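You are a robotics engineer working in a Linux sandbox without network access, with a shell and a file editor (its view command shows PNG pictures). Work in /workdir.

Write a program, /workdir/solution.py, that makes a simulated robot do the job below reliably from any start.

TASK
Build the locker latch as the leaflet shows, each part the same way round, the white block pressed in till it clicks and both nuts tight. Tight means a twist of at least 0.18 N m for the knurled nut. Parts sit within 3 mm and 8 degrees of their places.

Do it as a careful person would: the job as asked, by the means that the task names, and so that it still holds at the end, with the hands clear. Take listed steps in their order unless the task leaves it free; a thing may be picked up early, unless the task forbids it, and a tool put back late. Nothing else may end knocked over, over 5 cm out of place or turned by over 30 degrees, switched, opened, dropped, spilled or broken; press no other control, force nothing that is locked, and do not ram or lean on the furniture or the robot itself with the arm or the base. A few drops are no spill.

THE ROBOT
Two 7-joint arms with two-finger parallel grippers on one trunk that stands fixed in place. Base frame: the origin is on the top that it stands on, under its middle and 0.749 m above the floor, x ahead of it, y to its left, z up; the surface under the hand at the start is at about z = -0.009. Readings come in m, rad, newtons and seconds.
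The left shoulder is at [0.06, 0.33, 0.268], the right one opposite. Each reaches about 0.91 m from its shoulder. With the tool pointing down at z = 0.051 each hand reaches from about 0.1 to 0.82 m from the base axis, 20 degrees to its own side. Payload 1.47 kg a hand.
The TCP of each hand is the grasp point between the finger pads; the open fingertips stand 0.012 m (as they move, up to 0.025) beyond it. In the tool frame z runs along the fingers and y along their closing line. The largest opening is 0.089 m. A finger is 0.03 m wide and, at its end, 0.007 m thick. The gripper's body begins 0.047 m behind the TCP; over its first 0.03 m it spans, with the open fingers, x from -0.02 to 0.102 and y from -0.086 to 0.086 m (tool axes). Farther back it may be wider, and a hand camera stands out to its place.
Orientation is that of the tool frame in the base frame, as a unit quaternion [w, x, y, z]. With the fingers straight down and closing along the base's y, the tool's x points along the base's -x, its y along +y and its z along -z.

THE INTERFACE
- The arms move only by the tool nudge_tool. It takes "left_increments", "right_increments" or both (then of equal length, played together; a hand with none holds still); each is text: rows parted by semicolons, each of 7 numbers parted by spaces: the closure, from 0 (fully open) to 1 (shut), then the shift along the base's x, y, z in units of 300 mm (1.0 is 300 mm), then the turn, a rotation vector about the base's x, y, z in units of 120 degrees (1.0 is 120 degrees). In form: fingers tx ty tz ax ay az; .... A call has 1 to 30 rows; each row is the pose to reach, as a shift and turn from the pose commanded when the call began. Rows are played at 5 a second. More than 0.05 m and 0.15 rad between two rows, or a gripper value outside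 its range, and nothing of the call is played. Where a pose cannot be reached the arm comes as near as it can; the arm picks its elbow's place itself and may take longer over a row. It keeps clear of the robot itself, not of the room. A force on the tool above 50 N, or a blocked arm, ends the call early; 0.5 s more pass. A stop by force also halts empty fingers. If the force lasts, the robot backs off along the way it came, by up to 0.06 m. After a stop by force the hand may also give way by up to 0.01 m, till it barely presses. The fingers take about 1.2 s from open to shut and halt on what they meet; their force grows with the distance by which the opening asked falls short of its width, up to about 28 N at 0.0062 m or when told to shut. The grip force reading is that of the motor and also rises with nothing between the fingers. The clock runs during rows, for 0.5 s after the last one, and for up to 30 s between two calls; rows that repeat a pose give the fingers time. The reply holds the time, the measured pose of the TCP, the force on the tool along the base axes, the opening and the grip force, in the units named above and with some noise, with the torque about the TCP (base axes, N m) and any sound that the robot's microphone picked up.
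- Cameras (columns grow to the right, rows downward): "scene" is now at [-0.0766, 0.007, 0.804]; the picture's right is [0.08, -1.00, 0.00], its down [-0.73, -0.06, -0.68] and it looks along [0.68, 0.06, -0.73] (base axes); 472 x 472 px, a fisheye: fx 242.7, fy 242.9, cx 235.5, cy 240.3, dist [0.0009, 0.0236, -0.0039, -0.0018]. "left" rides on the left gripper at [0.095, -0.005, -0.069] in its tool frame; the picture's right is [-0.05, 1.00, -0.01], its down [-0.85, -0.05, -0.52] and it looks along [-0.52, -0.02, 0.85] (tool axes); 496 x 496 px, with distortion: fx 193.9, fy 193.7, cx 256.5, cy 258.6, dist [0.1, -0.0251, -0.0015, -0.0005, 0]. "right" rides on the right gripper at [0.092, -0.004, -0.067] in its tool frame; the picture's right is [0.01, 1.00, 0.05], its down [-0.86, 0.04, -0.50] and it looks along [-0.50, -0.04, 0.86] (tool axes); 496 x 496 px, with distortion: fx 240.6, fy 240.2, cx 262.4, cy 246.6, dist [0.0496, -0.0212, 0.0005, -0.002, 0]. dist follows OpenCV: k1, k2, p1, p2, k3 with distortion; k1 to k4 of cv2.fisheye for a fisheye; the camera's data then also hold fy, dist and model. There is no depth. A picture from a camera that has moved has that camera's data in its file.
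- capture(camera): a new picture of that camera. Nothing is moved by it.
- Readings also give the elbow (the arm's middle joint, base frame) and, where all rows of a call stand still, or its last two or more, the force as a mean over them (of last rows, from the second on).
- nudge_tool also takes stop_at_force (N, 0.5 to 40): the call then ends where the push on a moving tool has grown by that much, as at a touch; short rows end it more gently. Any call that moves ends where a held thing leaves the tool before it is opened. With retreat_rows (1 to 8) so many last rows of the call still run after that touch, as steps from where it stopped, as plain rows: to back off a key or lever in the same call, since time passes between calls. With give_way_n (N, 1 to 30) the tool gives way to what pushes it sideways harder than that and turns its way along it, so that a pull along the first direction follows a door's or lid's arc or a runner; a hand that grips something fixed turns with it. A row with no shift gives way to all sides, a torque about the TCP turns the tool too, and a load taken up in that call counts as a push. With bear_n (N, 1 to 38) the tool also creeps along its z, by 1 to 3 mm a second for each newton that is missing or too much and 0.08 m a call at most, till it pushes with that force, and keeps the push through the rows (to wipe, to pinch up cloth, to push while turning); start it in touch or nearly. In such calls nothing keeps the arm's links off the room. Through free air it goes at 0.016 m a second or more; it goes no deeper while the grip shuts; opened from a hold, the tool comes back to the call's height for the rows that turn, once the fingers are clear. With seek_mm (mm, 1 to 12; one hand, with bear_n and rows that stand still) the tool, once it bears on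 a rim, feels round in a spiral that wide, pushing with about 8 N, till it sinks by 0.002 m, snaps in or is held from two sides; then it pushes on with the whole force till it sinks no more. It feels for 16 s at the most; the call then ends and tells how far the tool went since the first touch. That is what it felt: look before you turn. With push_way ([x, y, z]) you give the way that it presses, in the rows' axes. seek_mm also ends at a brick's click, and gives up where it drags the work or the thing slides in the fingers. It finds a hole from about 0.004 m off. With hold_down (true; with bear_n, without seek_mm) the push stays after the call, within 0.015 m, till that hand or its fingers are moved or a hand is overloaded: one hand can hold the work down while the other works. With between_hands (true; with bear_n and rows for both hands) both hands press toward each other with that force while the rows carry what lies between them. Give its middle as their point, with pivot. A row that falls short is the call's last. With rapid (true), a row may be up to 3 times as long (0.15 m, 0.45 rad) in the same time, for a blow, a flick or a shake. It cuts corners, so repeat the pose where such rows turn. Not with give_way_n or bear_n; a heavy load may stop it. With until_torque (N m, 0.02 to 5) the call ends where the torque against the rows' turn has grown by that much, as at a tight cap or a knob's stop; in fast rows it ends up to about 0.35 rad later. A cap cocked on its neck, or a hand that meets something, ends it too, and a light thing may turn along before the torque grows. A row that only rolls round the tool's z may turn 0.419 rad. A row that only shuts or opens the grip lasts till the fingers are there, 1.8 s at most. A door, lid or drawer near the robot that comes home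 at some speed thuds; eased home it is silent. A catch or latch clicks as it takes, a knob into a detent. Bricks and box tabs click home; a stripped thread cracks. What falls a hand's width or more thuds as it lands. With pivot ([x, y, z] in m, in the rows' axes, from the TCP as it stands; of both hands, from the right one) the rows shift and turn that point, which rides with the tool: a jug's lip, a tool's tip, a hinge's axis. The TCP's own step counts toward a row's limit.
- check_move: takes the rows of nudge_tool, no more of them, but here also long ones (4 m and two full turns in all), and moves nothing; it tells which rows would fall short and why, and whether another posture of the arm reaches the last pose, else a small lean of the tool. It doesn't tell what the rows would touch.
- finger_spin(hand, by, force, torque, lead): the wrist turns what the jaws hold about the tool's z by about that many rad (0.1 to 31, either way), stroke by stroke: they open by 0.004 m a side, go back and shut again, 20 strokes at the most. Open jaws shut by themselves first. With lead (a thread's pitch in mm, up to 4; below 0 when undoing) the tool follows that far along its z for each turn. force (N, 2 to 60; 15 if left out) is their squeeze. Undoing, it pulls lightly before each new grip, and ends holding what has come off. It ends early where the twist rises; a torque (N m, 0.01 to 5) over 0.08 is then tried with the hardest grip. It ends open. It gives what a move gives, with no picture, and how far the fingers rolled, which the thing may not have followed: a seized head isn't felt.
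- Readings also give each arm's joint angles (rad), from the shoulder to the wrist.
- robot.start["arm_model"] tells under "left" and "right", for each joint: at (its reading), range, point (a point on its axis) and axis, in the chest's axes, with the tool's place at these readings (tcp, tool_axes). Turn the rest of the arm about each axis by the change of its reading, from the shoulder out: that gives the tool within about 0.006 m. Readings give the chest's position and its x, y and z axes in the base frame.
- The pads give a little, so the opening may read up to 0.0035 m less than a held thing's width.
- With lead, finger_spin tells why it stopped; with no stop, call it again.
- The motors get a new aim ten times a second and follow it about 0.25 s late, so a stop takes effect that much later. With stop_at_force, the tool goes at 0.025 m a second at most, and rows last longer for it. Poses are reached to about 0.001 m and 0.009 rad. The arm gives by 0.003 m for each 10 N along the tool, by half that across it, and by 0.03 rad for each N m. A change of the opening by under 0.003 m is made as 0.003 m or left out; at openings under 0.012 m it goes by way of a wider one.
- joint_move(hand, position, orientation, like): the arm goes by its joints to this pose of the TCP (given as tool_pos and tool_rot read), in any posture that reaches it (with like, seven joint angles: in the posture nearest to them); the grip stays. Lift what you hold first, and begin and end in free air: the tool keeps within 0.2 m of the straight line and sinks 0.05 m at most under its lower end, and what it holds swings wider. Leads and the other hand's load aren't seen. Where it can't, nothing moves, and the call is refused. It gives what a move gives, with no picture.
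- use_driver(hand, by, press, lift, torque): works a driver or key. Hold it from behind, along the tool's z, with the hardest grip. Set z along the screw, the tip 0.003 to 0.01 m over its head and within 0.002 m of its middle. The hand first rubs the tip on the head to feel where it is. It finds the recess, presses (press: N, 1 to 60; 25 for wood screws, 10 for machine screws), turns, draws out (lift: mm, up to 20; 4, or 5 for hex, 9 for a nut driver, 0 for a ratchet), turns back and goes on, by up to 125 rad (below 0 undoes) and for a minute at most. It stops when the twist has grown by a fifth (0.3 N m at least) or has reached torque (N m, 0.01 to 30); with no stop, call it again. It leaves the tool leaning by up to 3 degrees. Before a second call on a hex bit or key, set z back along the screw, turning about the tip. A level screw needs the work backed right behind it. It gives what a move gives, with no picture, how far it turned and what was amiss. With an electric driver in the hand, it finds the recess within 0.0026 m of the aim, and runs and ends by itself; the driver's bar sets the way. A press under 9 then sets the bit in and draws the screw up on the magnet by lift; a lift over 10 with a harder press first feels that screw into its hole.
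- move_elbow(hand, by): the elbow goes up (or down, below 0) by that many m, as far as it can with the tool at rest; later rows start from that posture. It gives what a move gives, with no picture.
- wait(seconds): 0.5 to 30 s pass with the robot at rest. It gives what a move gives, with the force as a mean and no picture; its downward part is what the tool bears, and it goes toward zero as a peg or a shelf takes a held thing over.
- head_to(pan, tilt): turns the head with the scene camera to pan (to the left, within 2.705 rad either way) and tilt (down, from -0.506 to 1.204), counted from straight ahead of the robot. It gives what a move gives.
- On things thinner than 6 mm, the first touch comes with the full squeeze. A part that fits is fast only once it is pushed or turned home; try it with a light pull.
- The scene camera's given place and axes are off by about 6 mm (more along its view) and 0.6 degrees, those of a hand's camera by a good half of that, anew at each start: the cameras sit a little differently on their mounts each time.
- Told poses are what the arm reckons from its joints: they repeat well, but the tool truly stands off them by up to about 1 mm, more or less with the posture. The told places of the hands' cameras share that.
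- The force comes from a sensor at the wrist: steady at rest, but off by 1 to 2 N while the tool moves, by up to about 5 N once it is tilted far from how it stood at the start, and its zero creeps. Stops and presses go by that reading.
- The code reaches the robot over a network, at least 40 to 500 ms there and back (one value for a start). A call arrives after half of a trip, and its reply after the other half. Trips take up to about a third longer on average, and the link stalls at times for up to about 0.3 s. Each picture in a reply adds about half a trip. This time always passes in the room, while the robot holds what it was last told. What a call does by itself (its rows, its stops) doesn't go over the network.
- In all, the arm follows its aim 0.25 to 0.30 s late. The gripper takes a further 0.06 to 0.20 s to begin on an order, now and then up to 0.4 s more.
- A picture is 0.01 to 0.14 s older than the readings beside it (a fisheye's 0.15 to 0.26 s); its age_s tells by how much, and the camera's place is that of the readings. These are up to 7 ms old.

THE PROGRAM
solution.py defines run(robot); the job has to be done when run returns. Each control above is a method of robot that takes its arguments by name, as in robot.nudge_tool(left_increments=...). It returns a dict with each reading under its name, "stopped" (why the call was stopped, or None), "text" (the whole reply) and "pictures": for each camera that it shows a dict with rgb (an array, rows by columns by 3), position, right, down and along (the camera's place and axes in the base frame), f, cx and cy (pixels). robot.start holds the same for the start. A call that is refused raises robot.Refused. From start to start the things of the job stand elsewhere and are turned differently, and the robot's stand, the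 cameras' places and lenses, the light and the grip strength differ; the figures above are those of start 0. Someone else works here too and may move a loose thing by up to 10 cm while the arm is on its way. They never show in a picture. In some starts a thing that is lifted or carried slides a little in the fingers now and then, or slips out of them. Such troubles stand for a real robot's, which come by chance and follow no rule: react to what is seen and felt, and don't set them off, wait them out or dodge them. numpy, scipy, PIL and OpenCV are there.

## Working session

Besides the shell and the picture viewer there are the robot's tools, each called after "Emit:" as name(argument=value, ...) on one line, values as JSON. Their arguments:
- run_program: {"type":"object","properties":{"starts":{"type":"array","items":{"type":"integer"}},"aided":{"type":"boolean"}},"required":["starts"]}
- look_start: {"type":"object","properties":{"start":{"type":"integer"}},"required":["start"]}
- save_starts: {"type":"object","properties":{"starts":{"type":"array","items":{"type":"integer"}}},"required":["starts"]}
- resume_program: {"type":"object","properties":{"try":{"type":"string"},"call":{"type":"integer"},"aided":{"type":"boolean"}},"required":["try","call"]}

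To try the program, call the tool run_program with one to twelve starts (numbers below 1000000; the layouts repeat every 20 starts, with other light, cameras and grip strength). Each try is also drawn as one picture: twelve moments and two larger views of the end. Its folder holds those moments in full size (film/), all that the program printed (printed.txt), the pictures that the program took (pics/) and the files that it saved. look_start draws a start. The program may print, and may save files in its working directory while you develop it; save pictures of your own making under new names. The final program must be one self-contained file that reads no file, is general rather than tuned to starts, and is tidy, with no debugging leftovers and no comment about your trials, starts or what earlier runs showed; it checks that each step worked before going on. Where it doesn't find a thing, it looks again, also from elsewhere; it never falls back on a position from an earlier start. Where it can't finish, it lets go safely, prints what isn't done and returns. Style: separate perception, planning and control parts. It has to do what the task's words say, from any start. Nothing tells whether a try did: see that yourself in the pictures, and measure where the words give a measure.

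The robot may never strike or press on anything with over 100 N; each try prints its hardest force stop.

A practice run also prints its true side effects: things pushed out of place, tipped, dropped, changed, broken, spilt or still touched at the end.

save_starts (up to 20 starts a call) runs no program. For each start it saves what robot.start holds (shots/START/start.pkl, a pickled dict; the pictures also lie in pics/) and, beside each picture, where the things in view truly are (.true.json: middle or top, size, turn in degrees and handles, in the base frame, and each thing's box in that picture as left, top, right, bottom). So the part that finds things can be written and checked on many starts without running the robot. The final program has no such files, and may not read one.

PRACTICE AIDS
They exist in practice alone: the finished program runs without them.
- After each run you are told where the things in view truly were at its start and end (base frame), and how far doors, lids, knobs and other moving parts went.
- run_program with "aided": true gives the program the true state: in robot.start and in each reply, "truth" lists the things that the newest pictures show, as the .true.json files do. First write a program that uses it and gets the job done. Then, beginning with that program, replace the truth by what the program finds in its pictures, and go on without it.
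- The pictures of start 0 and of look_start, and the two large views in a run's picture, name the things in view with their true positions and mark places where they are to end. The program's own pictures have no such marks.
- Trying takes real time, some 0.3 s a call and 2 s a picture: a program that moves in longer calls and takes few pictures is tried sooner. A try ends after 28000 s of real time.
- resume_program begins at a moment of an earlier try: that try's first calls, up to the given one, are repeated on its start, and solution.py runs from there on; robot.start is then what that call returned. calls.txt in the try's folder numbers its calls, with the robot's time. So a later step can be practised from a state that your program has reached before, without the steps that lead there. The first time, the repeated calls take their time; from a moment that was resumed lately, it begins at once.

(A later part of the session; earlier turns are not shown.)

```bash
cd /workdir && wc -l src/* && cat src/a_head* src/c_kit*
```

```text
   135 src/a_head.py
   175 src/b_solids.py
   259 src/c_kit.py
   238 src/d_camera.py
   104 src/e1_search.py
   183 src/e2_colour.py
   248 src/f_scene.py
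   231 src/g_arm.py
   238 src/h_grips.py
   277 src/i_control.py
   147 src/j_look.py
   177 src/k_skills.py
   108 src/l_job.py
  2520 total
"""Builds the locker latch from its kit.

The file has four parts: the shapes of the kit, perception (cameras, fitting
shapes to pictures, finding things), planning (arm kinematics, free space,
grips) and control (arm moves, handling skills, the job itself).
"""
import copy
import itertools
from dataclasses import dataclass, replace
from functools import cached_property, lru_cache

import cv2
import numpy as np
from scipy import ndimage
from scipy.spatial import ConvexHull
from scipy.spatial.distance import cdist
from scipy.spatial.transform import Rotation

MM = 0.001
DEG = np.pi / 180
UP = np.array([0.0, 0.0, 1.0])
HANDS = ("left", "right")


# =============================================================================
# Geometry
# =============================================================================

def norm(v):
    return float(np.linalg.norm(v))


def unit(v):
    v = np.asarray(v, float)
    return v / np.maximum(np.linalg.norm(v, axis=-1, keepdims=True), 1e-12)


def wrap(angle):
    return (angle + np.pi) % (2 * np.pi) - np.pi


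def turn(vector):
    """The rotation matrix of a rotation vector."""
    return cv2.Rodrigues(np.array(vector, float))[0]


def turn_z(angle):
    return turn([0, 0, angle])


def turn_vector(rot):
    return Rotation.from_matrix(rot).as_rotvec()


def turn_onto(a, b):
    """The least rotation that takes direction a to direction b."""
    axis, cos = np.cross(a, b), np.dot(a, b)
    if norm(axis) < 1e-9:
        side = unit(np.cross(a, np.eye(3)[np.argmin(np.abs(a))]))
        return np.eye(3) if cos > 0 else turn(side * np.pi)
    return turn(unit(axis) * np.arctan2(norm(axis), cos))


def angle_between(a, b):
    return float(np.arccos(np.clip(np.dot(unit(a), unit(b)), -1, 1)))


def flat(angle):
    """The level unit vector at this bearing."""
    return np.array([np.cos(angle), np.sin(angle), 0.0])


def bearing(v):
    return float(np.arctan2(v[1], v[0]))


class Pose:
    """A rigid placement: pose(points) maps local points to the outer frame."""

    def __init__(self, rot=None, pos=None):
        self.rot = np.eye(3) if rot is None else np.array(rot, float)
        self.pos = np.zeros(3) if pos is None else np.array(pos, float)

    def __call__(self, points):
        return np.asarray(points, float) @ self.rot.T + self.pos

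    def __matmul__(self, other):
        return Pose(self.rot @ other.rot, self(other.pos))

    def inv(self):
        return Pose(self.rot.T, -self.rot.T @ self.pos)

    def local(self, points):
        return (np.asarray(points, float) - self.pos) @ self.rot

    def shifted(self, by):
        return Pose(self.rot, self.pos + by)

    def raised(self, by):
        return self.shifted(UP * by)

    def stepped(self, step):
        """Shifted by step[:3] and turned about its own origin by step[3:6]."""
        return Pose(turn(step[3:6]) @ self.rot, self.pos + step[:3])

    def step_to(self, other):
        return np.r_[other.pos - self.pos, turn_vector(other.rot @ self.rot.T)]

    @property
    def yaw(self):
        return bearing(self.rot[:, 0])


def level_pose(position, yaw):
    return Pose(turn_z(yaw), position)


def tool_axes(heading, tilt=0.0):
    """A tool pointing down with its camera toward `heading`; a tilt raises the camera."""
    return turn_z(heading) @ turn([0, -tilt, 0]) @ np.diag([1.0, -1.0, -1.0])


def heading_of(tool):
    return bearing(tool.rot[:, 1]) + np.pi / 2


def cheapest(options):
    """Options that begin with their cost, sorted by it."""
    return sorted(options, key=lambda option: option[0])


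def grid(half_x, half_y, step):
    """Level points round zero, as an array of rows (y) by columns (x)."""
    xs, ys = (np.arange(-round(h / step), round(h / step) + 1) * step for h in (half_x, half_y))
    return np.concatenate(np.meshgrid(xs, ys, [0.0]), axis=-1)


# =============================================================================
# The kit, in millimetres at its nominal size; its true size is measured later
# =============================================================================

USUAL_SCALE = 0.96
FLOOR = 4
SKIN = 0.05
ROUND = 24
PIVOTS = ((-2, 0), (-36, -28))
STUDS = ((-76, 46), (76, -46))


def frame(material, x, y, half_x, half_y, wall, z):
    """Four walls round a rectangle."""
    wide, deep = half_x + wall, half_y + wall
    return [solid for s in (1, -1) for solid in (
        box(material, (x - wide, x + wide), (y + s * half_y, y + s * deep), z),
        box(material, (x + s * half_x, x + s * wide), (y - deep, y + deep), z))]


def pin(material, place, radius, top):
    return lathe(material, [(radius, FLOOR), (radius, top - 1.5), (radius - 0.9, top)], (*place, 0))


def block(material, half_x, half_y, top):
    """A box with a lead-in round its foot."""
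    return tiers(material, (half_x - 1.2, half_y - 1.2, 0), (half_x, half_y, 2), (half_x, half_y, top))


def bore(material, radius, top):
    return rod(material, radius, (-SKIN, top + SKIN))


CASE = Shape([
    *frame("black", -40, 24, 14.65, 8.65, 2.4, (FLOOR, 9)),
    *frame("black", 16, 40, 23.65, 12.65, 2.4, (FLOOR, 7.6)),
    *frame("black", 66, 40, 11.65, 7.15, 2.4, (FLOOR, 9)),
    *frame("black", 60, 2, 18.65, 10.65, 2.4, (FLOOR, 9)),
    *frame("black", 22, -38, 6.65, 16.65, 2.4, (FLOOR, 9)),
    *frame("steel", 0, 0, 87.3, 57.3, 2.6, (FLOOR, 10)),
    *[pin("steel", place, 2.95, 26.5) for place in PIVOTS],
    *[pin("steel", place, 2.8, 41.3) for place in STUDS],
    pin("steel", (24, 0), 2.75, 17.6), pin("black", (-59, -28), 3.5, 17.6)], 2 * MM)
JIG = frame("wood", 0, 0, 91.2, 61.2, 7.4, (0, 8.3))
CASE_IN_JIG = Shape(CASE.solids + JIG, 2 * MM)
USUAL_CASE = CASE_IN_JIG.scaled(USUAL_SCALE)
BOARD = Shape([box("plain", 390, (-115, 185), (-12, 0))], 6 * MM)
FITTINGS = Shape([*JIG, box("steel", 88, 58, (0, FLOOR - 0.8)),
                  *[box("wood", (x - 4, x + 4), (30, 130), (0, 8)) for x in (185, 285)],
                  *[rod("wood", 2.5, (0, 8), (x, -63, 0)) for x in (204, 256)]], 2 * MM)
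SHEET = Shape([tiers("plain", (210, (0, 3), 5), (210, (149, 152), 263))], 6 * MM)
EASEL = Shape([tiers("plain", (210, (-3, 193), 0), (210, (149, 160), 266))], 6 * MM)
BASKET = Shape([box("any", 87, 146, (65, 65 + SKIN)), tiers("plain", (77, 136, 0), (87, 146, 65))], 6 * MM)
FULL_BASKET = Shape([tiers("plain", (77, 136, 0), (88, 147, 66), (50, 100, 115))], 6 * MM)
TABLE = Shape([box("plain", 1500, 1500, (-50, 0))], 1.0)
WALL = Shape([box("plain", 1500, (190, 900), (0, 1500))], 1.0)


@dataclass(eq=False)
class Pinch:
    """Two opposite faces that the pads may close on.

    In its frame they lie at plus and minus half the width along y, and `half`
    gives their extent along x and z. The pads have to cover a `least` share of them.
    """
    frame: Pose
    width: float
    half: np.ndarray
    cost: float
    least: float

    def scaled(self, scale):
        frame = Pose(self.frame.rot, self.frame.pos * scale)
        return Pinch(frame, self.width * scale, self.half * scale, self.cost, self.least)


def pinch(axis, x, y, z, cost=0.0, yaw=0.0, least=0.15):
    """A pinch on the two faces of a box that lie across this axis."""
    ranges = spans(x, y, z) * MM
    order = np.roll([0, 1, 2], 1 - "xyz".index(axis))
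    half = np.ptp(ranges, axis=1)[order] / 2
    frame = Pose(turn_z(yaw * DEG)) @ Pose(np.eye(3)[:, order], ranges.mean(axis=1))
    return Pinch(frame, 2 * half[1], half[::2], cost, least)


@dataclass(eq=False)
class Kind:
    """A kind of part. When it is built in, its axes are those of the case.

    seats: where its origin goes, in the case's frame.
    entry: how far above its seat it first meets its pocket or pin.
    turns: how many turns about z leave it the same.
    rests: which of its directions may point up when it lies loose.
    fastening: "snap", "press" or "thread" if it stands `proud` of its seat till it is pressed or turned home.
    """
    name: str
    shape: Shape
    seats: np.ndarray
    entry: float
    turns: int
    rests: np.ndarray
    pinches: list
    fastening: str
    proud: float

    def scaled(self, scale):
        return replace(self, shape=self.shape.scaled(scale), seats=self.seats * scale, entry=self.entry * scale,
                       pinches=[p.scaled(scale) for p in self.pinches], proud=self.proud * scale)

    @property
    def drop(self):
        """How far above its seat the fingers let go of it at the latest."""
        return self.proud / 2 if self.fastening == "press" else 0.0

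    @cached_property
    def symmetries(self):
        """The rotations that leave it the same; a plain tube may also be turned over."""
        tube = self.turns == ROUND and len(self.shape.solids) == 2
        pivot = Pose(pos=self.shape.middle * UP)
        return [pivot @ Pose(turn_z(2 * np.pi * k / self.turns) @ turn([over * np.pi, 0, 0])) @ pivot.inv()
                for over in range(1 + tube) for k in range(self.turns)]

    def twins(self, pose):
        """The poses that look the same as this one."""
        return [pose @ symmetry for symmetry in self.symmetries]

    def nearest_twin(self, pose, like):
        return max(self.twins(pose), key=lambda twin: (twin.rot * like.rot).sum())

    def turn_between(self, pose, other):
        return norm(self.nearest_twin(pose, other).step_to(other)[3:])

    def unrolled(self, pose):
        """The same pose, but a round part is rolled so that its y axis is level."""
        up = pose.rot[2]
        tipped = self.turns == ROUND and abs(up[2]) < 0.999
        return pose @ Pose(turn_z(bearing(up))) if tipped else pose

    def resting(self, up, yaw, place):
        """Its pose with this direction up, its middle over the place and its foot on it."""
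        rot = turn_z(yaw) @ turn_onto(up, UP)
        offset = rot @ self.shape.middle
        offset[2] = (self.shape.corners @ rot[2]).min()
        return Pose(rot, place - offset)


def kind(name, solids, seats, entry, turns, rests, pinches, fastening=None, proud=0):
    return Kind(name, Shape(solids), np.array(seats) * MM, entry * MM, turns,
                unit([UP, *rests]), pinches, fastening, proud * MM)


X, Y, Z = np.eye(3)
KIT = [
    kind("door sensor",
         [block("black", 14, 8, 16), box("red", (-8.8, -2.1), (-10.9, -7), (8.3, 13.5)),
          prism("white", [(-8.1, 1), (-2.8, 1), (-5.4, -7.7)], (10, 16 + SKIN))],
         [(-40, 24, FLOOR)], 5, 1, [-Z, -Y, X, -X, (0, 1, 0.3)],
         [pinch("x", 14, 8, (2, 16)), pinch("z", 13, 7, (0, 16)),
          pinch("y", (0, 14), 8, (2, 16), 1.0)]),
    kind("relay circuit",
         [box("blue", (-11.9, 8), 7.9, (2.7, 18.8)), box("green", 23, 12, (0, 2.7)),
          box("white", (14, 21), 7, (2.7, 9.3))],
         [(16, 40, FLOOR)], 5, 1, [-Z, (0, 1, -0.25), (0, -1, -0.25)],
         [pinch("y", (-11, 7), 7.9, (4, 18.5)), pinch("x", (-11.9, 8), 7, (4, 18.5), 0.2),
          pinch("x", 23, 12, (0, 2.7), 1.5)]),
    kind("terminal block",
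         [block("white", 11, 6.5, 19),
          *[box("slot", (x - 1.64, x + 1.64), 2.6, (15, 19 + SKIN)) for x in (-6.9, -2.3, 2.3, 6.9)]],
         [(66, 40, FLOOR)], 5, 2, [Y, X, -Z],
         [pinch("y", 11, 6.5, (2, 19)), pinch("x", 11, 6.5, (2, 19), 0.2)], "snap", 1.8),
    kind("door ejector",
         [block("orange", 6, 16, 15.9),
          lathe("chrome", [(3.4, -16), (3.4, -24.1), (1.8, -26.1)], (0, 0, 10.4), 1)],
         [(22, -38, FLOOR)], 5, 1, [X, -X, -Z, -Y],
         [pinch("x", 6, 16, (2, 15.9)), pinch("z", 5, 15, (0, 15.9)),
          pinch("y", 1, (-26.1, 16), (9.4, 11.4), 1.0, least=0.4)]),
    kind("solenoid",
         [tiers("yellow", (15, 9.6, 7.3), (15, 9.6, 18.2), (13.5, 8.1, 19.7)),
          block("steel", 18, 9.9, 7.3), box("steel", (15.1, 18), 9.9, (2, 20)),
          box("steel", (-18, -15.1), 9.9, (2, 20)), rod("chrome", 3.15, (-27, -18), (0, 0, 11.1), 0)],
         [(60, 2, FLOOR)], 5, 1, [Y, -Y, -Z, -X],
         [pinch("y", 18, 9.9, (2, 19)), pinch("z", 18, 9, (0, 20))]),
    kind("brass bush",
         [rod("brass", 9, (0, 3)), lathe("brass", [(6, 3), (6, 17.4), (5, 19)]), bore("hole", 3.26, 19)],
         [(*place, FLOOR) for place in PIVOTS], 22.6, ROUND, [(1, 0, -0.21), -Z],
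         [pinch("y", 1, 6, (4, 17.4)), pinch("y", 1, 9, (0, 3), 2.0)]),
    kind("latch pawl",
         [rod("blue", 11.5, (0, 12)), bore("plain", 6.36, 12),
          box("blue", (6, 31.9), (4.1, 8.9), (0, 12)), box("blue", (6, 31.9), (-8.9, -4.1), (0, 12)),
          prism("blue", [(-9.3, -5), (-13.8, -20.3), (-7, -21.2), (-1.8, -10)], (0, 12))],
         [(*PIVOTS[0], FLOOR + 3)], 16, 1, [-Z, (-0.08, -1, 0)],
         [pinch("y", (9, 31.9), 8.9, (0, 12)), pinch("z", (-11, 25), 8.9, (0, 12)),
          pinch("x", (-11.5, 32.7), (-8, -3), (0, 12), 2.0, yaw=-6.2)], "press", 16),
    kind("latch claw",
         [rod("red", 13.5, (0, 12)), bore("plain", 6.36, 12),
          prism("red", [(-32.7, 5.05), (-27.9, 11.9), (-3, 11.9), (-9, 5.05)], (0, 12)),
          prism("red", [(-28.75, -5.05), (-23.9, -11.9), (-3, -11.9), (-9, -5.05)], (0, 12)),
          prism("red", [(10, 7.75), (21.9, 2.9), (21.9, -2.9), (10, -7.75)], (0, 12))],
         [(*PIVOTS[1], FLOOR + 3)], 16, 1, [-Z, (0.06, -1, 0), (0.07, 1, 0)],
         [pinch("y", (-23.9, -8), 11.9, (0, 12)), pinch("y", 1, 13.5, (0, 12), 1.5),
          pinch("z", (-24, 13), 11.9, (0, 12)), pinch("x", (-32.7, 21.9), (0, 5), (0, 12), 2.0)], "press", 16),
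    kind("spacer",
         [rod("black", 7, (0, 23)), bore("hole", 4.2, 23)],
         [(*place, FLOOR) for place in STUDS], 37.6, ROUND, [X],
         [pinch("y", 1, 7, (0, 23))]),
    kind("latch cover",
         [box("glass", 90, 60, (0, 4.2)), box("black", 22, 7, (4.2, 22)),
          *[rod(material, radius, (3, 4.2 + k * SKIN), (*place, 0)) for place in STUDS
            for material, radius, k in (("slot", 8, 1), ("plain", 4.9, 2))]],
         [(0, 0, FLOOR + 23)], 14.6, 2, [],
         [pinch("y", 22, 7, (5, 22)), pinch("x", 22, 7, (5, 22), 1.0)]),
    kind("knurled nut",
         [rod("steel", 12.9, (0, 15)), bore("hole", 3.2, 15)],
         [(*place, FLOOR + 27.2) for place in STUDS], 10.4, ROUND, [X],
         [pinch("y", 1, 12.9, (0, 15))], "thread", 6.8),
]


def finger_reach(opening):
    """How far the fingertips stand beyond the TCP; the fingers swing on links."""
    return -0.0303 + np.sqrt(0.055 ** 2 - (opening / 2 - 0.0092) ** 2)


@lru_cache(maxsize=None)
def gripper_shape(opening_mm):
    half, tip = opening_mm / 2, finger_reach(opening_mm * MM) / MM
    knuckle = 64 + 0.27 * opening_mm
    camera = tiers("plain", ((84, 110), 20, -62), ((50, 116), 22, -95), ((30, 70), 22, -150))
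    wrist = box("plain", 48, 48, (-320, -175))
    solids = [camera, wrist, box("plain", (-55, -20), 22, (-125, -77)),
              tiers("plain", (21, 46, -46), (27, 54, -60), (38, 54, -110), (40, 45, -175))]
    for s in (1, -1):
        thin, thick = (s * half, s * (half + 7)), (s * half, s * (half + 13))
        solids += [
            tiers("plain", (13.3, thin, tip), (15, thin, tip - 1.7), (15, thick, tip - 14)),
            box("plain", 15, thick, (tip - 48, tip - 14)),
            tiers("plain", (17, (s * half, s * (half + 17)), tip - 38),
                  (17, (s * half * 0.6, s * (half + 34)), tip - 52),
                  (17, (s * 12, s * knuckle), -62), (12, (s * 12, s * knuckle), -85))]
    return Shape(solids, 2.5 * MM)


def gripper(tool, opening):
    return Body(gripper_shape(int(np.ceil(min(opening, 0.089) / MM))), tool)


OPEN_FINGERS = Shape([box("black", x, np.multiply(y, side), z) for side in (1, -1) for x, y, z in (
    ((-14.45, 13.5), (44.35, 46.6), (-24, 10.55)), ((-10, 15), (46.4, 52.05), (-10, 10.7)),
    ((-10, 15), (46.4, 53.3), (-24, -4.4)))], MM)
BALL = unit([corner for corner in itertools.product((-1, 0, 1), repeat=3) if any(corner)])
MAST = Shape([rod("plain", 51, (-15, 55)),
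              tiers("plain", ((-45, 42), 34, 55), ((-90, 61), 27, 80), ((-90, 61), 27, 108)),
              tiers("plain", ((-45, 6), 20, 108), ((-90, -30), 20, 700))], 8 * MM)
ARM_FOOT = Shape([rod("plain", 66, (-15, 330))], 8 * MM)
SHOULDER = Shape([lathe("plain", [(80, 90), (120, 150), (120, 420)])], 8 * MM)
ROBOT_STAND = [Body(MAST, Pose(), 8 * MM),
               *[Body(ARM_FOOT, Pose(pos=(0.06, side * 0.33, 0)), 10 * MM) for side in (1, -1)]]
```

```bash
cd /workdir && cat src/k_skills* src/l_job*
```

```text
# =============================================================================
# Control: handling parts
# =============================================================================

# How far a part may be off along and about the tool's axes: just after closing, and after a carry.
GRIPPED = np.array([1.5 * MM, 0.7 * MM, 0.3 * MM, 0.01, 0.02, 0.02])
SLID = np.array([0.5 * MM, 0.5 * MM, 3 * MM, 0.01, 0.1, 0.02])
NUDGED = np.array([MM, MM, 0.1 * MM, 0, 0, 0.03])
TOUCH, PUSH, FIRM, HARDEST = 5, 9, 26, 39
SEATED = 1.6 * MM


class Fitter:
    """Takes, places, presses and tightens parts with the working arm."""

    def __init__(self, rig):
        self.rig, self.scene = rig, rig.scene
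        self.width = WIDEST

    @property
    def arm(self):
        return self.rig.arm

    def tool_for(self, place, height=0.0):
        """The tool pose that holds the load this high over a place."""
        return place.raised(height) @ self.arm.load.pose.inv()

    def sight_load(self, spread):
        """Measures how the load sits in the fingers; gives the view."""
        arm, view = self.arm, self.arm.look()
        pose = fit_pose([view], arm.load.shape, arm.carried, spread, (6, 4, 2.5, 1.5), axes=arm.tool.rot)
        note("   load", arm.load.pose.step_to(arm.tool.inv() @ pose) * 1000, *edge_support([view], arm.load.shape, pose), arm.opening * 1000); mark(self.scene, "load", arm.load, pose, 1)  # DEV
        arm.load = Body(arm.load.shape, arm.tool.inv() @ pose)
        return view

    def grip(self, part, hold, width, way=()):
        """Sets the fingers on a part and closes them."""
        arm, kind, self.width = self.arm, part.kind, width
        tool = part.pose @ hold
        arm.set_opening(width + PICK_PLAY)
        arm.travel(backed_off(tool), [tool, *way])
        tag("hover")  # DEV
        view, believed, part.pose = arm.look(), part.pose, None
        score, part.pose = self.scene.refit([view], kind, believed, NUDGED, 3 * MM)
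        note("   hover", score, believed.step_to(part.pose) * 1000); mark(self.scene, "hover", kind, part.pose, 1, score)  # DEV
        if score < LIKELY - 0.1:
            raise Setback("it isn't where it was")
        tool = part.pose @ hold
        if not arm.feel(backed_off(tool, 4 * MM), TOUCH, 3 * MM):
            arm.feel(tool, TOUCH)
        note("   at grip", tool.step_to(arm.tool) * 1000, arm.force)  # DEV
        if norm(arm.tool.pos - tool.pos) > 3 * MM:
            raise Setback("the fingers met something")
        arm.set_opening(0)
        note("   closed", arm.opening * 1000, self.width * 1000, arm.force)  # DEV
        if not -4 * MM < arm.opening - width < 2 * MM:
            raise Setback("the fingers didn't close on it as they should")
        arm.load = Body(kind.shape, hold.inv().shifted(arm.tool.local(tool.pos) * [1, 0, 1]))

    def take(self, part, transfer):
        """Picks a part up."""
        arm, part.pose = self.rig.use(transfer.hand), transfer.pick
        self.grip(part, transfer.hold, transfer.width, transfer.way)
        part.pose = None
        tag("gripped")  # DEV
        self.sight_load(GRIPPED)
        if arm.feel(backed_off(arm.tool), 2 * PUSH, 5 * MM):
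            raise Setback("it doesn't come free")

    def let_go(self):
        """Opens the fingers a little, draws them back and opens them wide."""
        arm = self.arm
        arm.ease()
        if arm.closure == 1:
            arm.set_opening(max(self.width, arm.opening) + RELEASE_PLAY)
        arm.load = None
        hover = backed_off(arm.tool)
        clear = hover.raised(np.clip(arm.space.dip(hover), 0, 2 * HOVER))
        arm.play(track(arm.tool, hover, step=8 * MM) + track(hover, clear, step=0.02))
        if replace(arm.space, opening=WIDEST).room(arm.tool) > 0:
            arm.set_opening(WIDEST)

    def set_down(self, part, place):
        """Puts the load on open ground."""
        arm = self.arm
        arm.travel(self.tool_for(place, HOVER), [self.tool_for(place)])
        if not arm.feel(self.tool_for(place, 6 * MM), TOUCH, 4 * MM):
            arm.feel(self.tool_for(place, -6 * MM), TOUCH - 1, MM)
        note("   set down", place.step_to(arm.carried) * 1000, arm.force)  # DEV
        part.pose = arm.carried
        self.let_go()

    def insert(self, kind, place):
        """Lowers the load into its pocket or onto its pin."""
        arm, seat = self.arm, self.scene.case.pose.inv() @ place
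        arm.travel(self.tool_for(place, kind.entry + 12 * MM), [self.tool_for(place, kind.drop)])
        for attempt in range(3):
            tag("above")  # DEV
            view = self.sight_load(SLID)
            place = (self.scene.sight_case(view, Body(arm.load.shape, arm.carried)) or self.scene.case.pose) @ seat
            if self.lower_into(kind, place):
                return
            tag("blocked"); arm.look()  # DEV
            arm.ease()
            arm.glide(self.tool_for(place, kind.entry + 10 * MM), 5 * MM)
        raise Setback("it doesn't go in")

    def lower_into(self, kind, place):
        """Goes straight down to a seat; tells whether the load got there."""
        arm = self.arm

        def height():
            return arm.carried.pos[2] - place.pos[2]

        def home():
            return height() < (kind.drop or kind.proud) + SEATED

        stages = (kind.entry + 2 * MM, 2 * MM), (kind.entry - 3 * MM, MM), (2 * MM, 2 * MM), (-2 * MM, MM)
        for goal, step in ((max(goal, kind.drop or goal), step) for goal, step in stages):
            if goal < height() - MM:
                touched = arm.feel(self.tool_for(place, goal), TOUCH, step)
                note("   lower", goal * 1000, place.step_to(arm.carried) * 1000, arm.force, touched)  # DEV
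                if touched and not home():
                    level = height()
                    arm.bear(PUSH, 8, lambda: home() or height() < level - 3.5 * MM)
                    touched = home() or arm.force[2] > PUSH
                if touched:
                    break
        return height() < kind.proud + SEATED

    def press_home(self, part, hand, opening, tool):
        """Presses a part home with the fingertips; one that sticks is rocked and pressed again."""
        arm, clicks = self.rig.use(hand), self.rig.clicks

        def clicked():
            return self.rig.clicks > clicks

        def home():
            return clicked() if part.kind.fastening == "snap" else arm.tool.pos[2] - tool.pos[2] < SEATED

        arm.set_opening(opening)
        arm.travel(tool.raised(part.kind.proud + 0.012), [tool])
        arm.feel(tool.raised(-4 * MM), TOUCH)
        note("   touch", tool.step_to(arm.tool) * 1000, arm.force)  # DEV
        for _ in range(6):
            level = arm.tool.pos[2]
            for force in (FIRM, FIRM, FIRM, HARDEST):
                arm.bear(force, 30, clicked)
                if force < HARDEST and not home():
                    arm.rock(arm.tool([0, 0, finger_reach(opening)]), 2 * DEG)
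            note("   pressed", tool.step_to(arm.tool) * 1000, arm.force, arm.preload * 1000)  # DEV
            part.fastened, sunk = home(), level - arm.tool.pos[2]
            arm.ease()
            note("   eased", tool.step_to(arm.tool) * 1000, arm.force, part.fastened)  # DEV
            if clicked() or sunk < 0.5 * MM:
                break
        arm.glide(tool.raised(HOVER + part.kind.proud), 8 * MM)
        arm.set_opening(WIDEST)

    def tighten(self, part):
        """Screws the nut between the fingers down and tight."""
        arm = self.arm
        arm.ease()
        for _ in range(6):
            reply = self.rig.call("finger_spin", hand=arm.hand, by=25.0, force=15.0, torque=0.25, lead=1.0)
            if reply["stopped"]:
                break
        arm.lag, arm.closure = np.zeros(6), 1 - arm.opening / WIDEST
        part.fastened = "torque asked for" in str(reply["stopped"])
        arm.set_opening(0); t0 = self.rig.state[arm.hand + "_wrist_torque"][2]; h0 = heading_of(arm.tool); tag("nut")  # DEV
        for k in range(16):  # DEV
            arm.nudge([arm.aim @ Pose(turn_z(0.015))] * 3); t = self.rig.state[arm.hand + "_wrist_torque"][2] - t0; arm.look() if k == 0 or t > 0.2 else 0  # DEV
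            note("   proof", wrap(heading_of(arm.tool) - h0) / DEG, t, arm.force, [(u["yaw"], u["centre"][2]) for u in self.rig.state.get("truth") or [] if "nut" in u["name"]])  # DEV
            if t > 0.3: break  # DEV
        arm.set_opening(0.037)  # DEV


# =============================================================================
# Control: the job
# =============================================================================

MOST_ATTEMPTS = 6


class Job:
    """Builds the parts in, one by one in the leaflet's order."""

    def __init__(self, robot):
        self.scene = Scene()
        self.rig = Rig(robot, self.scene)
        self.lookout, self.fitter = Lookout(self.rig), Fitter(self.rig)
        self.last_seen, self.tried = None, []

    def planner(self, part):
        arms = self.rig.arms
        return Planner(self.scene, part, {arm.hand: arm.space for arm in arms},
                       {arm.hand: arm.tool for arm in arms}, self.rig.arm.hand, self.tried)

    def plan(self, part, seat):
        """The transfer that brings a part into its seat, or else to open ground, and which it is."""
        planner = self.planner(part)
        direct = planner.to_seat(seat)
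        transfer = direct or planner.to_free_spot()
        if not transfer:
            raise Setback("no grip fits")
        note("transfer", part.kind.name, "seat" if direct else "free", transfer.hand, transfer.cost, transfer.width * 1000, transfer.hold.pos * 1000, (transfer.pick @ transfer.hold).rot[2], (transfer.place @ transfer.hold).rot[2])  # DEV
        self.tried.append(transfer)
        return transfer, bool(direct)

    def find(self, kind):
        """A loose part of this kind that has just been seen from close by, or None."""
        for misses in range(4):
            for part in self.scene.loose(kind):
                if part.pose:
                    self.last_seen = part.body.middle
                    self.lookout.inspect(part)
                    if part.pose:
                        return part
            self.lookout.search(self.last_seen, misses)
        return None

    def move(self, part, seat):
        """Moves a part once, into its seat if that can be done."""
        transfer, direct = self.plan(part, seat)
        self.fitter.take(part, transfer)
        if not direct:
            self.fitter.set_down(part, transfer.place)
            return
        clicks, place = self.rig.clicks, transfer.place.raised(-part.kind.drop)
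        self.fitter.insert(part.kind, place)
        part.fastened = self.rig.clicks > clicks
        part.pose = self.rig.arm.carried
        if part.kind.fastening == "thread":
            self.fitter.tighten(part)
        self.fitter.let_go()

    def recover(self, part, slipped):
        """After a setback, puts back what the hand still holds and gets the hand clear."""
        arm = self.rig.arm
        if arm.load and not part.pose:
            self.last_seen = np.r_[arm.carried.pos[:2], self.scene.board.pose.pos[2]]
            if not slipped:
                self.fitter.set_down(part, self.tried[-1].pick)
                return
        self.fitter.let_go()

    def build_in(self, kind, seat):
        place, part, self.tried = self.scene.seat_pose(kind, seat), None, []
        for _ in range(MOST_ATTEMPTS):
            there = part and part.pose and norm(part.pose.pos - place.pos) < 0.025 and self.lookout.finds_seated(part, seat)
            part = part if there else self.find(kind)
            if not part:
                raise Setback(f"no {kind.name} is to be found")
            try:
                if not there:
                    self.move(part, seat)
                    continue
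                if kind.fastening in ("snap", "press") and not part.fastened:
                    self.fitter.press_home(part, *self.planner(part).press(seat))
                if part.fastened or not kind.fastening:
                    part.pose, part.seat = place, seat
                    return
            except Setback as setback:
                note("SETBACK", kind.name, setback)  # DEV
                self.recover(part, isinstance(setback, Slip))
        raise Setback(f"the {kind.name} couldn't be built in")

    def build(self):
        self.lookout.survey()
        for kind in self.scene.kinds:
            for seat in range(len(kind.seats)):
                if not any(part.kind is kind and part.seat == seat for part in self.scene.parts):
                    self.build_in(kind, seat)


def run(robot):
    job = Job(robot)
    try:
        job.build()
    except Setback as setback:
        print(f"Stopped: {setback}.")
    except Exception: note(_tb.format_exc()); print("CRASH")  # DEV
    job.rig.arm.park()
```

```bash
cd /workdir && cat src/i_control* src/j_look*
```

```text
# =============================================================================
# Control: the arms
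# =============================================================================

WIDEST = 0.089
GIVE = 0.2 * MM  # how far the arm yields to one newton
LOST = "left the tool"


class Setback(Exception):
    """A step didn't go as planned."""


class Slip(Setback):
    """The load has left the fingers."""


class Rig:
    """The robot with its latest readings. One arm works at a time; the other one is parked."""

    def __init__(self, robot, scene):
        self.robot, self.scene, self.state = robot, scene, dict(robot.start)
        chest = Pose(np.array(self.state["chest axes"]).T, self.state["chest position"])
        self.arms = [Arm(self, hand, Linkage(self.state["arm_model"][hand], chest)) for hand in HANDS]
        self.mounts = {camera: np.zeros(6) for camera in (*HANDS, "scene")}
        self.arm, self.clicks = self.arms[0], 0
        _ST["mounts"] = self.mounts  # DEV

    def use(self, hand):
        """Makes this the working arm."""
        if hand != self.arm.hand:
            self.arm.park()
            self.arm = self.arms[HANDS.index(hand)]
        return self.arm

    def in_turn(self):
        """Both arms, the working one first."""
        return sorted(self.arms, key=lambda arm: arm is not self.arm)

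    def call(self, control, **arguments):
        try:
            reply = getattr(self.robot, control)(**arguments)
        except self.robot.Refused as refusal:
            note("refused", control, refusal)  # DEV
            raise Setback(f"{control} was refused: {refusal}") from refusal
        self.state.update(reply)
        self.clicks += any(sound in str(reply.get("heard")) for sound in ("click", "snap"))
        trace(control, arguments, reply)  # DEV
        return reply

    def look(self, camera):
        """A new view, with the robot's own arms marked as hidden."""
        picture = self.call("capture", camera=camera)["pictures"][camera]
        keep(camera, picture, self.state)  # DEV
        hulls = [hull[hull[:, 2] < 0.4] for body in ROBOT_STAND for hull in body.hulls()]
        for arm in self.arms:
            own = gripper(arm.tool, arm.opening).hulls()
            hulls += own[2:] if arm.hand == camera else own
            hulls += [point + 0.085 * BALL for point in arm.linkage.limbs(arm.joints)
                      if norm(point - picture["position"]) > 0.25]
        return self.scene.read(View(camera, picture, self.mounts[camera], hulls))


class Arm:
    """One arm with its gripper and camera."""

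    def __init__(self, rig, hand, linkage):
        self.rig, self.hand, self.linkage = rig, hand, linkage
        self.side = np.sign(linkage.shoulder[1])
        self.closure, self.load = 0.0, None
        self.lag, self.tare, self.preload = np.zeros(6), np.zeros(3), np.zeros(3)
        self.rest, self.way_back = self.rest_at(0.26, 0), []

    @property
    def tool(self):
        w, x, y, z = self.rig.state[f"{self.hand}_tool_rot"]
        return Pose(Rotation.from_quat([x, y, z, w]).as_matrix(), self.rig.state[f"{self.hand}_tool_pos"])

    @property
    def joints(self):
        return np.array(self.rig.state[f"{self.hand}_joint angles"])

    @property
    def opening(self):
        return self.rig.state[f"{self.hand}_opening"]

    @property
    def force(self):
        """The force on the tool beyond what it last read in free air."""
        return np.array(self.rig.state[f"{self.hand}_force"]) - self.tare

    @property
    def aim(self):
        """The commanded pose, which the tool misses by a little."""
        return self.tool.stepped(self.lag)

    @property
    def space(self):
        scene = self.rig.scene
        [other] = [arm for arm in self.rig.arms if arm is not self]
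        parked = [Body(gripper_shape(89), other.rest, 0.02), Body(SHOULDER, Pose(pos=other.linkage.shoulder * [1, 1, 0]))]
        opening = max(self.opening, (1 - self.closure) * WIDEST)
        return Space(self.linkage, scene.obstacles() + parked, opening, self.load, scene.free_height, parked)

    @property
    def carried(self):
        """Where the load is now."""
        return self.tool @ self.load.pose

    def look(self):
        return self.rig.look(self.hand)

    def rows(self, poses):
        aim, rows, last = self.aim, [], np.zeros(3)
        for pose in poses:
            shift, spin = np.split(aim.step_to(pose), 2)
            last = min((spin + 2 * np.pi * k * unit(spin) for k in (0, -1, 1)), key=lambda v: norm(v - last))
            rows.append(" ".join(f"{v:.6f}" for v in (self.closure, *shift / 0.3, *last / (120 * DEG))))
        return {f"{self.hand}_increments": ";".join(rows)}

    def nudge(self, poses, **options):
        """Plays row poses; tells why they were stopped, if they were."""
        stopped = self.rig.call("nudge_tool", **self.rows(poses), **options)["stopped"]
        miss = self.tool.step_to(poses[-1])
        usual = not stopped and norm(miss[:3]) < 1.5 * MM and norm(miss[3:]) < 0.015
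        self.lag = miss * (0.7 if usual else 0)
        if stopped:
            self.preload = np.zeros(3)
        if self.load and LOST in str(stopped):
            raise Slip("it slipped out of the fingers")
        return stopped

    def persist(self, poses, **options):
        """Like nudge, but goes on if empty fingers have merely lost touch with something."""
        stopped = self.nudge(poses, **options)
        if LOST in str(stopped):
            passed = int(np.argmin([norm(self.tool.step_to(pose)) for pose in poses]))
            return self.nudge(poses[passed:], **options)
        return stopped

    def can_reach(self, poses):
        """Asks the robot whether it can pass these poses from where it is."""
        chosen = poses[::-(len(poses) // MOST_ROWS + 1)][::-1]
        return "fall short" not in self.rig.call("check_move", **self.rows(chosen))["text"]

    def play(self, poses):
        """Moves through free air along row poses and comes to rest."""
        poses = poses + poses[-1:]
        for chunk in np.array_split(np.arange(len(poses)), (len(poses) - 1) // int(np.pi / ROW_TURN) + 1):
            rows = [poses[i] for i in chunk]
            stopped = self.persist(rows)
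            miss = self.tool.step_to(rows[-1])
            if stopped or norm(miss[:3]) > 0.015 or norm(miss[3:]) > 0.06:
                note("   miss", miss * 1000, self.joints)  # DEV
                raise Setback(f"the {self.hand} arm fell short: {stopped}")
        self.tare = self.tare + self.force

    def try_route(self, poses):
        """Plays a route if the robot can pass it; tells whether it did."""
        passable = self.can_reach(poses)
        if passable:
            self.way_back = poses[-2::-1] + [self.tool]
            self.play(poses)
        return passable

    def glide(self, goal, step=0.02):
        self.play(track(self.tool, goal, step=step))

    def feel(self, goal, force, step=1.5 * MM):
        """Moves slowly toward a pose till it meets this force; tells whether it did."""
        step = max(step, norm(goal.pos - self.tool.pos) / (MOST_ROWS - 3))
        stopped = self.persist(track(self.tool, goal, step=step) + [goal], stop_at_force=force)
        return bool(stopped) or norm(self.force) > force

    def seek(self, force):
        """Bears down and feels round till the load sinks; tells how far it did."""
        level = self.tool.pos[2]
        self.nudge([self.aim] * 2, bear_n=force, seek_mm=5, push_way=[0, 0, -1])
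        self.ease()
        return level - self.tool.pos[2]

    def lean(self, shift):
        """Shifts the commanded pose while the tool is in touch, and notes how much the arm has yielded."""
        before = self.tool.pos
        if not self.nudge([self.aim.shifted(shift)] * 2):
            self.preload = self.preload + shift - (self.tool.pos - before)

    def bear(self, force, steps, until=lambda: False):
        """Goes down in small steps till it pushes with this force, yielding to forces from the side."""
        for _ in range(steps):
            if self.force[2] > force or until():
                break
            deeper = np.clip((force - self.force[2]) * GIVE, 0.7 * MM, 1.2 * MM)
            self.lean(self.force * [1, 1, 0] * GIVE / 2 - UP * deeper)
            note("   bear", self.tool.pos * 1000, self.force)  # DEV

    def rock(self, point, angle):
        """Leans the tool once all round about a point."""
        aim, pivot = self.aim, Pose(pos=point)
        leans = [Pose(turn(flat(side) * angle)) for side in np.arange(9) * np.pi / 4]
        self.nudge([pivot @ lean @ pivot.inv() @ aim for lean in leans] + [aim] * 2)
        note("   rock", self.tool.pos * 1000, self.force)  # DEV

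    def ease(self):
        """Backs off till it barely presses."""
        if norm(self.preload) > MM:
            self.lean(-self.preload)
        for _ in range(3):
            if norm(self.force) > 3:
                self.lean(self.force * [0.3, 0.3, 1] * GIVE)
        self.preload = np.zeros(3)

    def set_opening(self, width):
        self.closure = float(np.clip(1 - width / WIDEST, 0, 1))
        self.nudge([self.aim] * 2)

    def travel(self, goal, then=()):
        """Goes to a pose in free air, in a posture from which the poses `then` can be passed."""
        least, posture = self.linkage.best_posture(goal, then)
        if posture is None:
            raise Setback(f"the {self.hand} arm doesn't reach there")
        way_back = self.way_back
        for retreat in (True, False):
            if self.go_directly(goal, then, least + (3.0 if self.load else 0.6)) or self.go_round(goal, posture):
                return
            if self.go_directly(goal, then, least + 6):
                return
            if not (retreat and way_back and norm(self.tool.step_to(way_back[0])) < 0.2):
                raise Setback(f"the {self.hand} arm has no clear way there")
            note("way back")  # DEV
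            self.play(track(self.tool, way_back[0]) + way_back)

    def go_directly(self, goal, then, most_effort):
        """Follows a route that ends in a good posture; tells whether it did."""
        for poses, reached in self.space.routes(self.tool, self.joints, goal):
            if self.linkage.effort(reached, then) < most_effort and self.try_route(poses):
                note("   drift", self.joints - reached) if np.abs(self.joints - reached).max() > 0.3 else None  # DEV
                return self.linkage.effort(self.joints, then) < most_effort + 0.4
        return False

    def go_round(self, goal, posture):
        """Changes the posture at a roomy spot and goes on from there; tells whether it did."""
        note("swing", self.hand, bool(self.load), self.joints, posture)  # DEV
        for height in (0.18, 0.32, 0.42):
            if detour := self.space.detour(self.tool, self.joints, goal, posture, height):
                there, between, onward = detour
                if self.try_route(there) and self.swing(onward[0], between):
                    if not self.try_route(onward):
                        raise Setback(f"the {self.hand} arm would meet the robot")
                    return True
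        return False

    def swing(self, goal, posture):
        """Goes by the joints to a pose in this posture; tells whether it could."""
        x, y, z, w = Rotation.from_matrix(goal.rot).as_quat().tolist()
        try:
            self.rig.call("joint_move", hand=self.hand, position=goal.pos.tolist(),
                          orientation=[w, x, y, z], like=posture.tolist())
        except Setback:
            return False
        self.lag = np.zeros(6)
        return norm(self.tool.step_to(goal)) < 0.03

    def rest_at(self, reach, angle):
        place = self.linkage.shoulder + reach * flat(self.side * angle * DEG) + 0.06 * UP
        return Pose(tool_axes(self.side * (angle - 90) * DEG), place)

    def choose_rest(self):
        """Moves the parking place outward, off the bench, if the wall leaves room for that."""
        poses = self.rest_at(0.36, 65), self.rest_at(0.26, 0), self.rest_at(0.26, -15)
        self.rest = max(poses, key=lambda pose: round(self.space.room(pose, 0.04), 3))

    def park(self):
        if norm(self.tool.pos - self.rest.pos) > 0.02:
            self.travel(self.rest)


# =============================================================================
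# Control: looking about
# =============================================================================

# Headings against the arm's own direction, distances, and tilts in the order of preference.
CALIBRATION_VIEWS = ((-140, 0.19, (8, 0, -10)), (-85, 0.17, (30, 15, 0)), (-30, 0.22, (-15, 0, 15)),
                     (25, 0.16, (15, 0)), (85, 0.19, (30, 15, 0)), (140, 0.24, (0, 10, -10)))
CLOSE_VIEWS = ((32, 22), (32, -22), (3, 0))
FAR = 0.27
NEAR = 0.15


class Lookout:
    """Carries the cameras about to keep the scene up to date."""

    def __init__(self, rig):
        self.rig, self.scene = rig, rig.scene

    def view_of(self, place, distance, angles, arms, seen=(), wish=None, tilts=(8, 25, -10, 42)):
        """A list with one view of a place, by the arm that has it easiest; empty if that fails."""
        options = []
        for arm in arms:
            near = (heading_of(arm.tool), 0.15) if wish is None else (wish, 1.5)
            cost, tool = viewpoint(arm.space, self.scene.furniture(), place, distance, angles, seen, *near, tilts)
            options.append((cost + 0.7 * (arm is not self.rig.arm), arm, tool))
        _, arm, tool = cheapest(options)[0]
        if tool is None:
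            return []
        try:
            self.rig.use(arm.hand).travel(tool)
        except Setback as setback:
            note("no view", setback)  # DEV
            return []
        return [arm.look()]

    def nearest_arm(self, place):
        return min(self.rig.arms, key=lambda arm: norm(place - arm.linkage.shoulder))

    def arms_for(self, place):
        within = [arm for arm in self.rig.arms if norm((place - arm.linkage.shoulder)[:2]) < 0.72]
        return within or [self.nearest_arm(place)]

    def far_views(self, arm, places):
        """Views from high up of those of the places that are nearest to this arm."""
        views, places = [], [place for place in places if self.nearest_arm(place) is arm]
        tag("survey")  # DEV
        while places:
            place = places.pop(int(np.argmin([norm(place - arm.tool.pos) for place in places])))
            views += self.view_of(place, FAR, [(8, 0)], [arm])
        return views

    def close_views(self, place, distance, count=3, seen=()):
        """The views seen so far with so many more, all from different sides."""
        views = list(seen)
        tag("close")  # DEV
        for _ in range(count):
            views += self.view_of(place, distance, CLOSE_VIEWS, self.arms_for(place), views)
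        return views

    def stations(self, offset=(0, 0, 0)):
        """Places all over the board and the table in front of it."""
        return self.scene.board.pose(grid(0.36, 0.15, 0.17).reshape(-1, 3) * [1, 0.85, 1] + [0, -0.03, 0] + offset)

    def find_bench(self):
        """Finds the case, and the leaflet behind it, with the head's camera."""
        for arm in sorted(self.rig.arms, key=lambda arm: norm(arm.tool.pos - arm.rest.pos)):
            arm.park()
        for pan, tilt in ((0.0, 1.1), (0.3, 0.9), (-0.3, 0.9), (0.0, 0.8)):
            self.rig.call("head_to", pan=pan, tilt=tilt)
            self.rig.call("wait", seconds=0.5)
            tag("head")  # DEV
            overview = self.rig.look("scene")
            self.scene.locate(spot_case(overview))
            if self.scene.find_leaflet([overview], (0.2, 0.06), 6 * MM, 0.03):
                return
        raise Setback("the latch's case isn't to be seen")

    def calibration_views(self, arm):
        middle, views = self.scene.case.pose.pos, []
        for swing, distance, tilts in CALIBRATION_VIEWS:
            wish = bearing(middle - arm.linkage.shoulder) + arm.side * swing * DEG
            tag("calib")  # DEV
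            views += self.view_of(middle, distance, [(28 - tilts[0], 0)], [arm], wish=wish, tilts=tilts)
        return views

    def survey(self):
        """Calibrates the cameras on the case, and finds all that is on the bench."""
        self.find_bench()
        for arm in self.rig.in_turn():
            arm.choose_rest()
            arm.park()
        tag("head")  # DEV
        scene, overview, views, hand_views = self.scene, self.rig.look("scene"), [], []
        for arm in self.rig.in_turn():
            own = self.calibration_views(arm) + self.far_views(arm, self.stations())
            tag("hand")  # DEV
            views += own
            hand_views.append((arm.look().blended(own), arm.tool))
        facing = [view for view in views if norm(view.pose.pos - scene.case.pose.pos) < 0.34
                  and view.sees(view.project(scene.case.corners)).mean() > 0.5]
        scale, case_pose, agreeing = calibrate(facing, hand_views, scene.case.pose)
        if any(sum(view.camera == hand for view in agreeing) < 2 for hand in HANDS):
            raise Setback("the cameras can't be calibrated")
        for view in views:
            view.recalibrated()
        scene.measure([overview] + views, scale, case_pose)
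        scene.find_leaflet(views, (0.02, 0.02), 4 * MM, 6 * MM)
        scene.find_basket([scene.read(view) for view in [overview] + views])
        scene.find_parts(views)

    def search(self, place, misses):
        """Looks for lost parts: first round a place, and after a miss all over the bench."""
        if misses == 0 and place is not None:
            views = self.close_views(place, 0.24)
        else:
            stations = self.stations(0.05 * flat(2.4 * misses))
            views = [view for arm in self.rig.in_turn() for view in self.far_views(arm, stations)]
        self.scene.find_parts(views)

    def inspect(self, part):
        """Measures from close by how a part lies. If it isn't there any more, its pose becomes None."""
        kind, place, part.pose = part.kind, part.body.middle, None
        views = []
        for _ in range(2):
            views = self.close_views(place, NEAR + 0.5 * kind.shape.radius, 3, views)
            score, pose, lead = self.scene.recognise_at(views, kind, place, len(views))
            note("inspect", kind.name, place * 1000, score, lead); mark(self.scene, "inspect", kind, pose, len(views), score, lead)  # DEV
            if score < LIKELY - 0.1 or (score > SURE and lead > 0.08):
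                break
        if score > LIKELY + 0.1:
            part.pose = pose
        else:
            self.scene.refuted.append((kind, place))

    def finds_seated(self, part, seat):
        """Looks whether a part sits right in this seat."""
        kind, believed, part.pose = part.kind, part.pose, None
        middle = self.scene.seat_pose(kind, seat)(kind.shape.middle)
        views, pose = [], None
        for count in (2, 3):
            if not pose:
                views = self.close_views(middle, NEAR + 0.5 * kind.shape.radius, count, views)
                pose = views and self.scene.seated_pose(views, kind, seat)
        part.pose = pose or believed
        return bool(pose)
```

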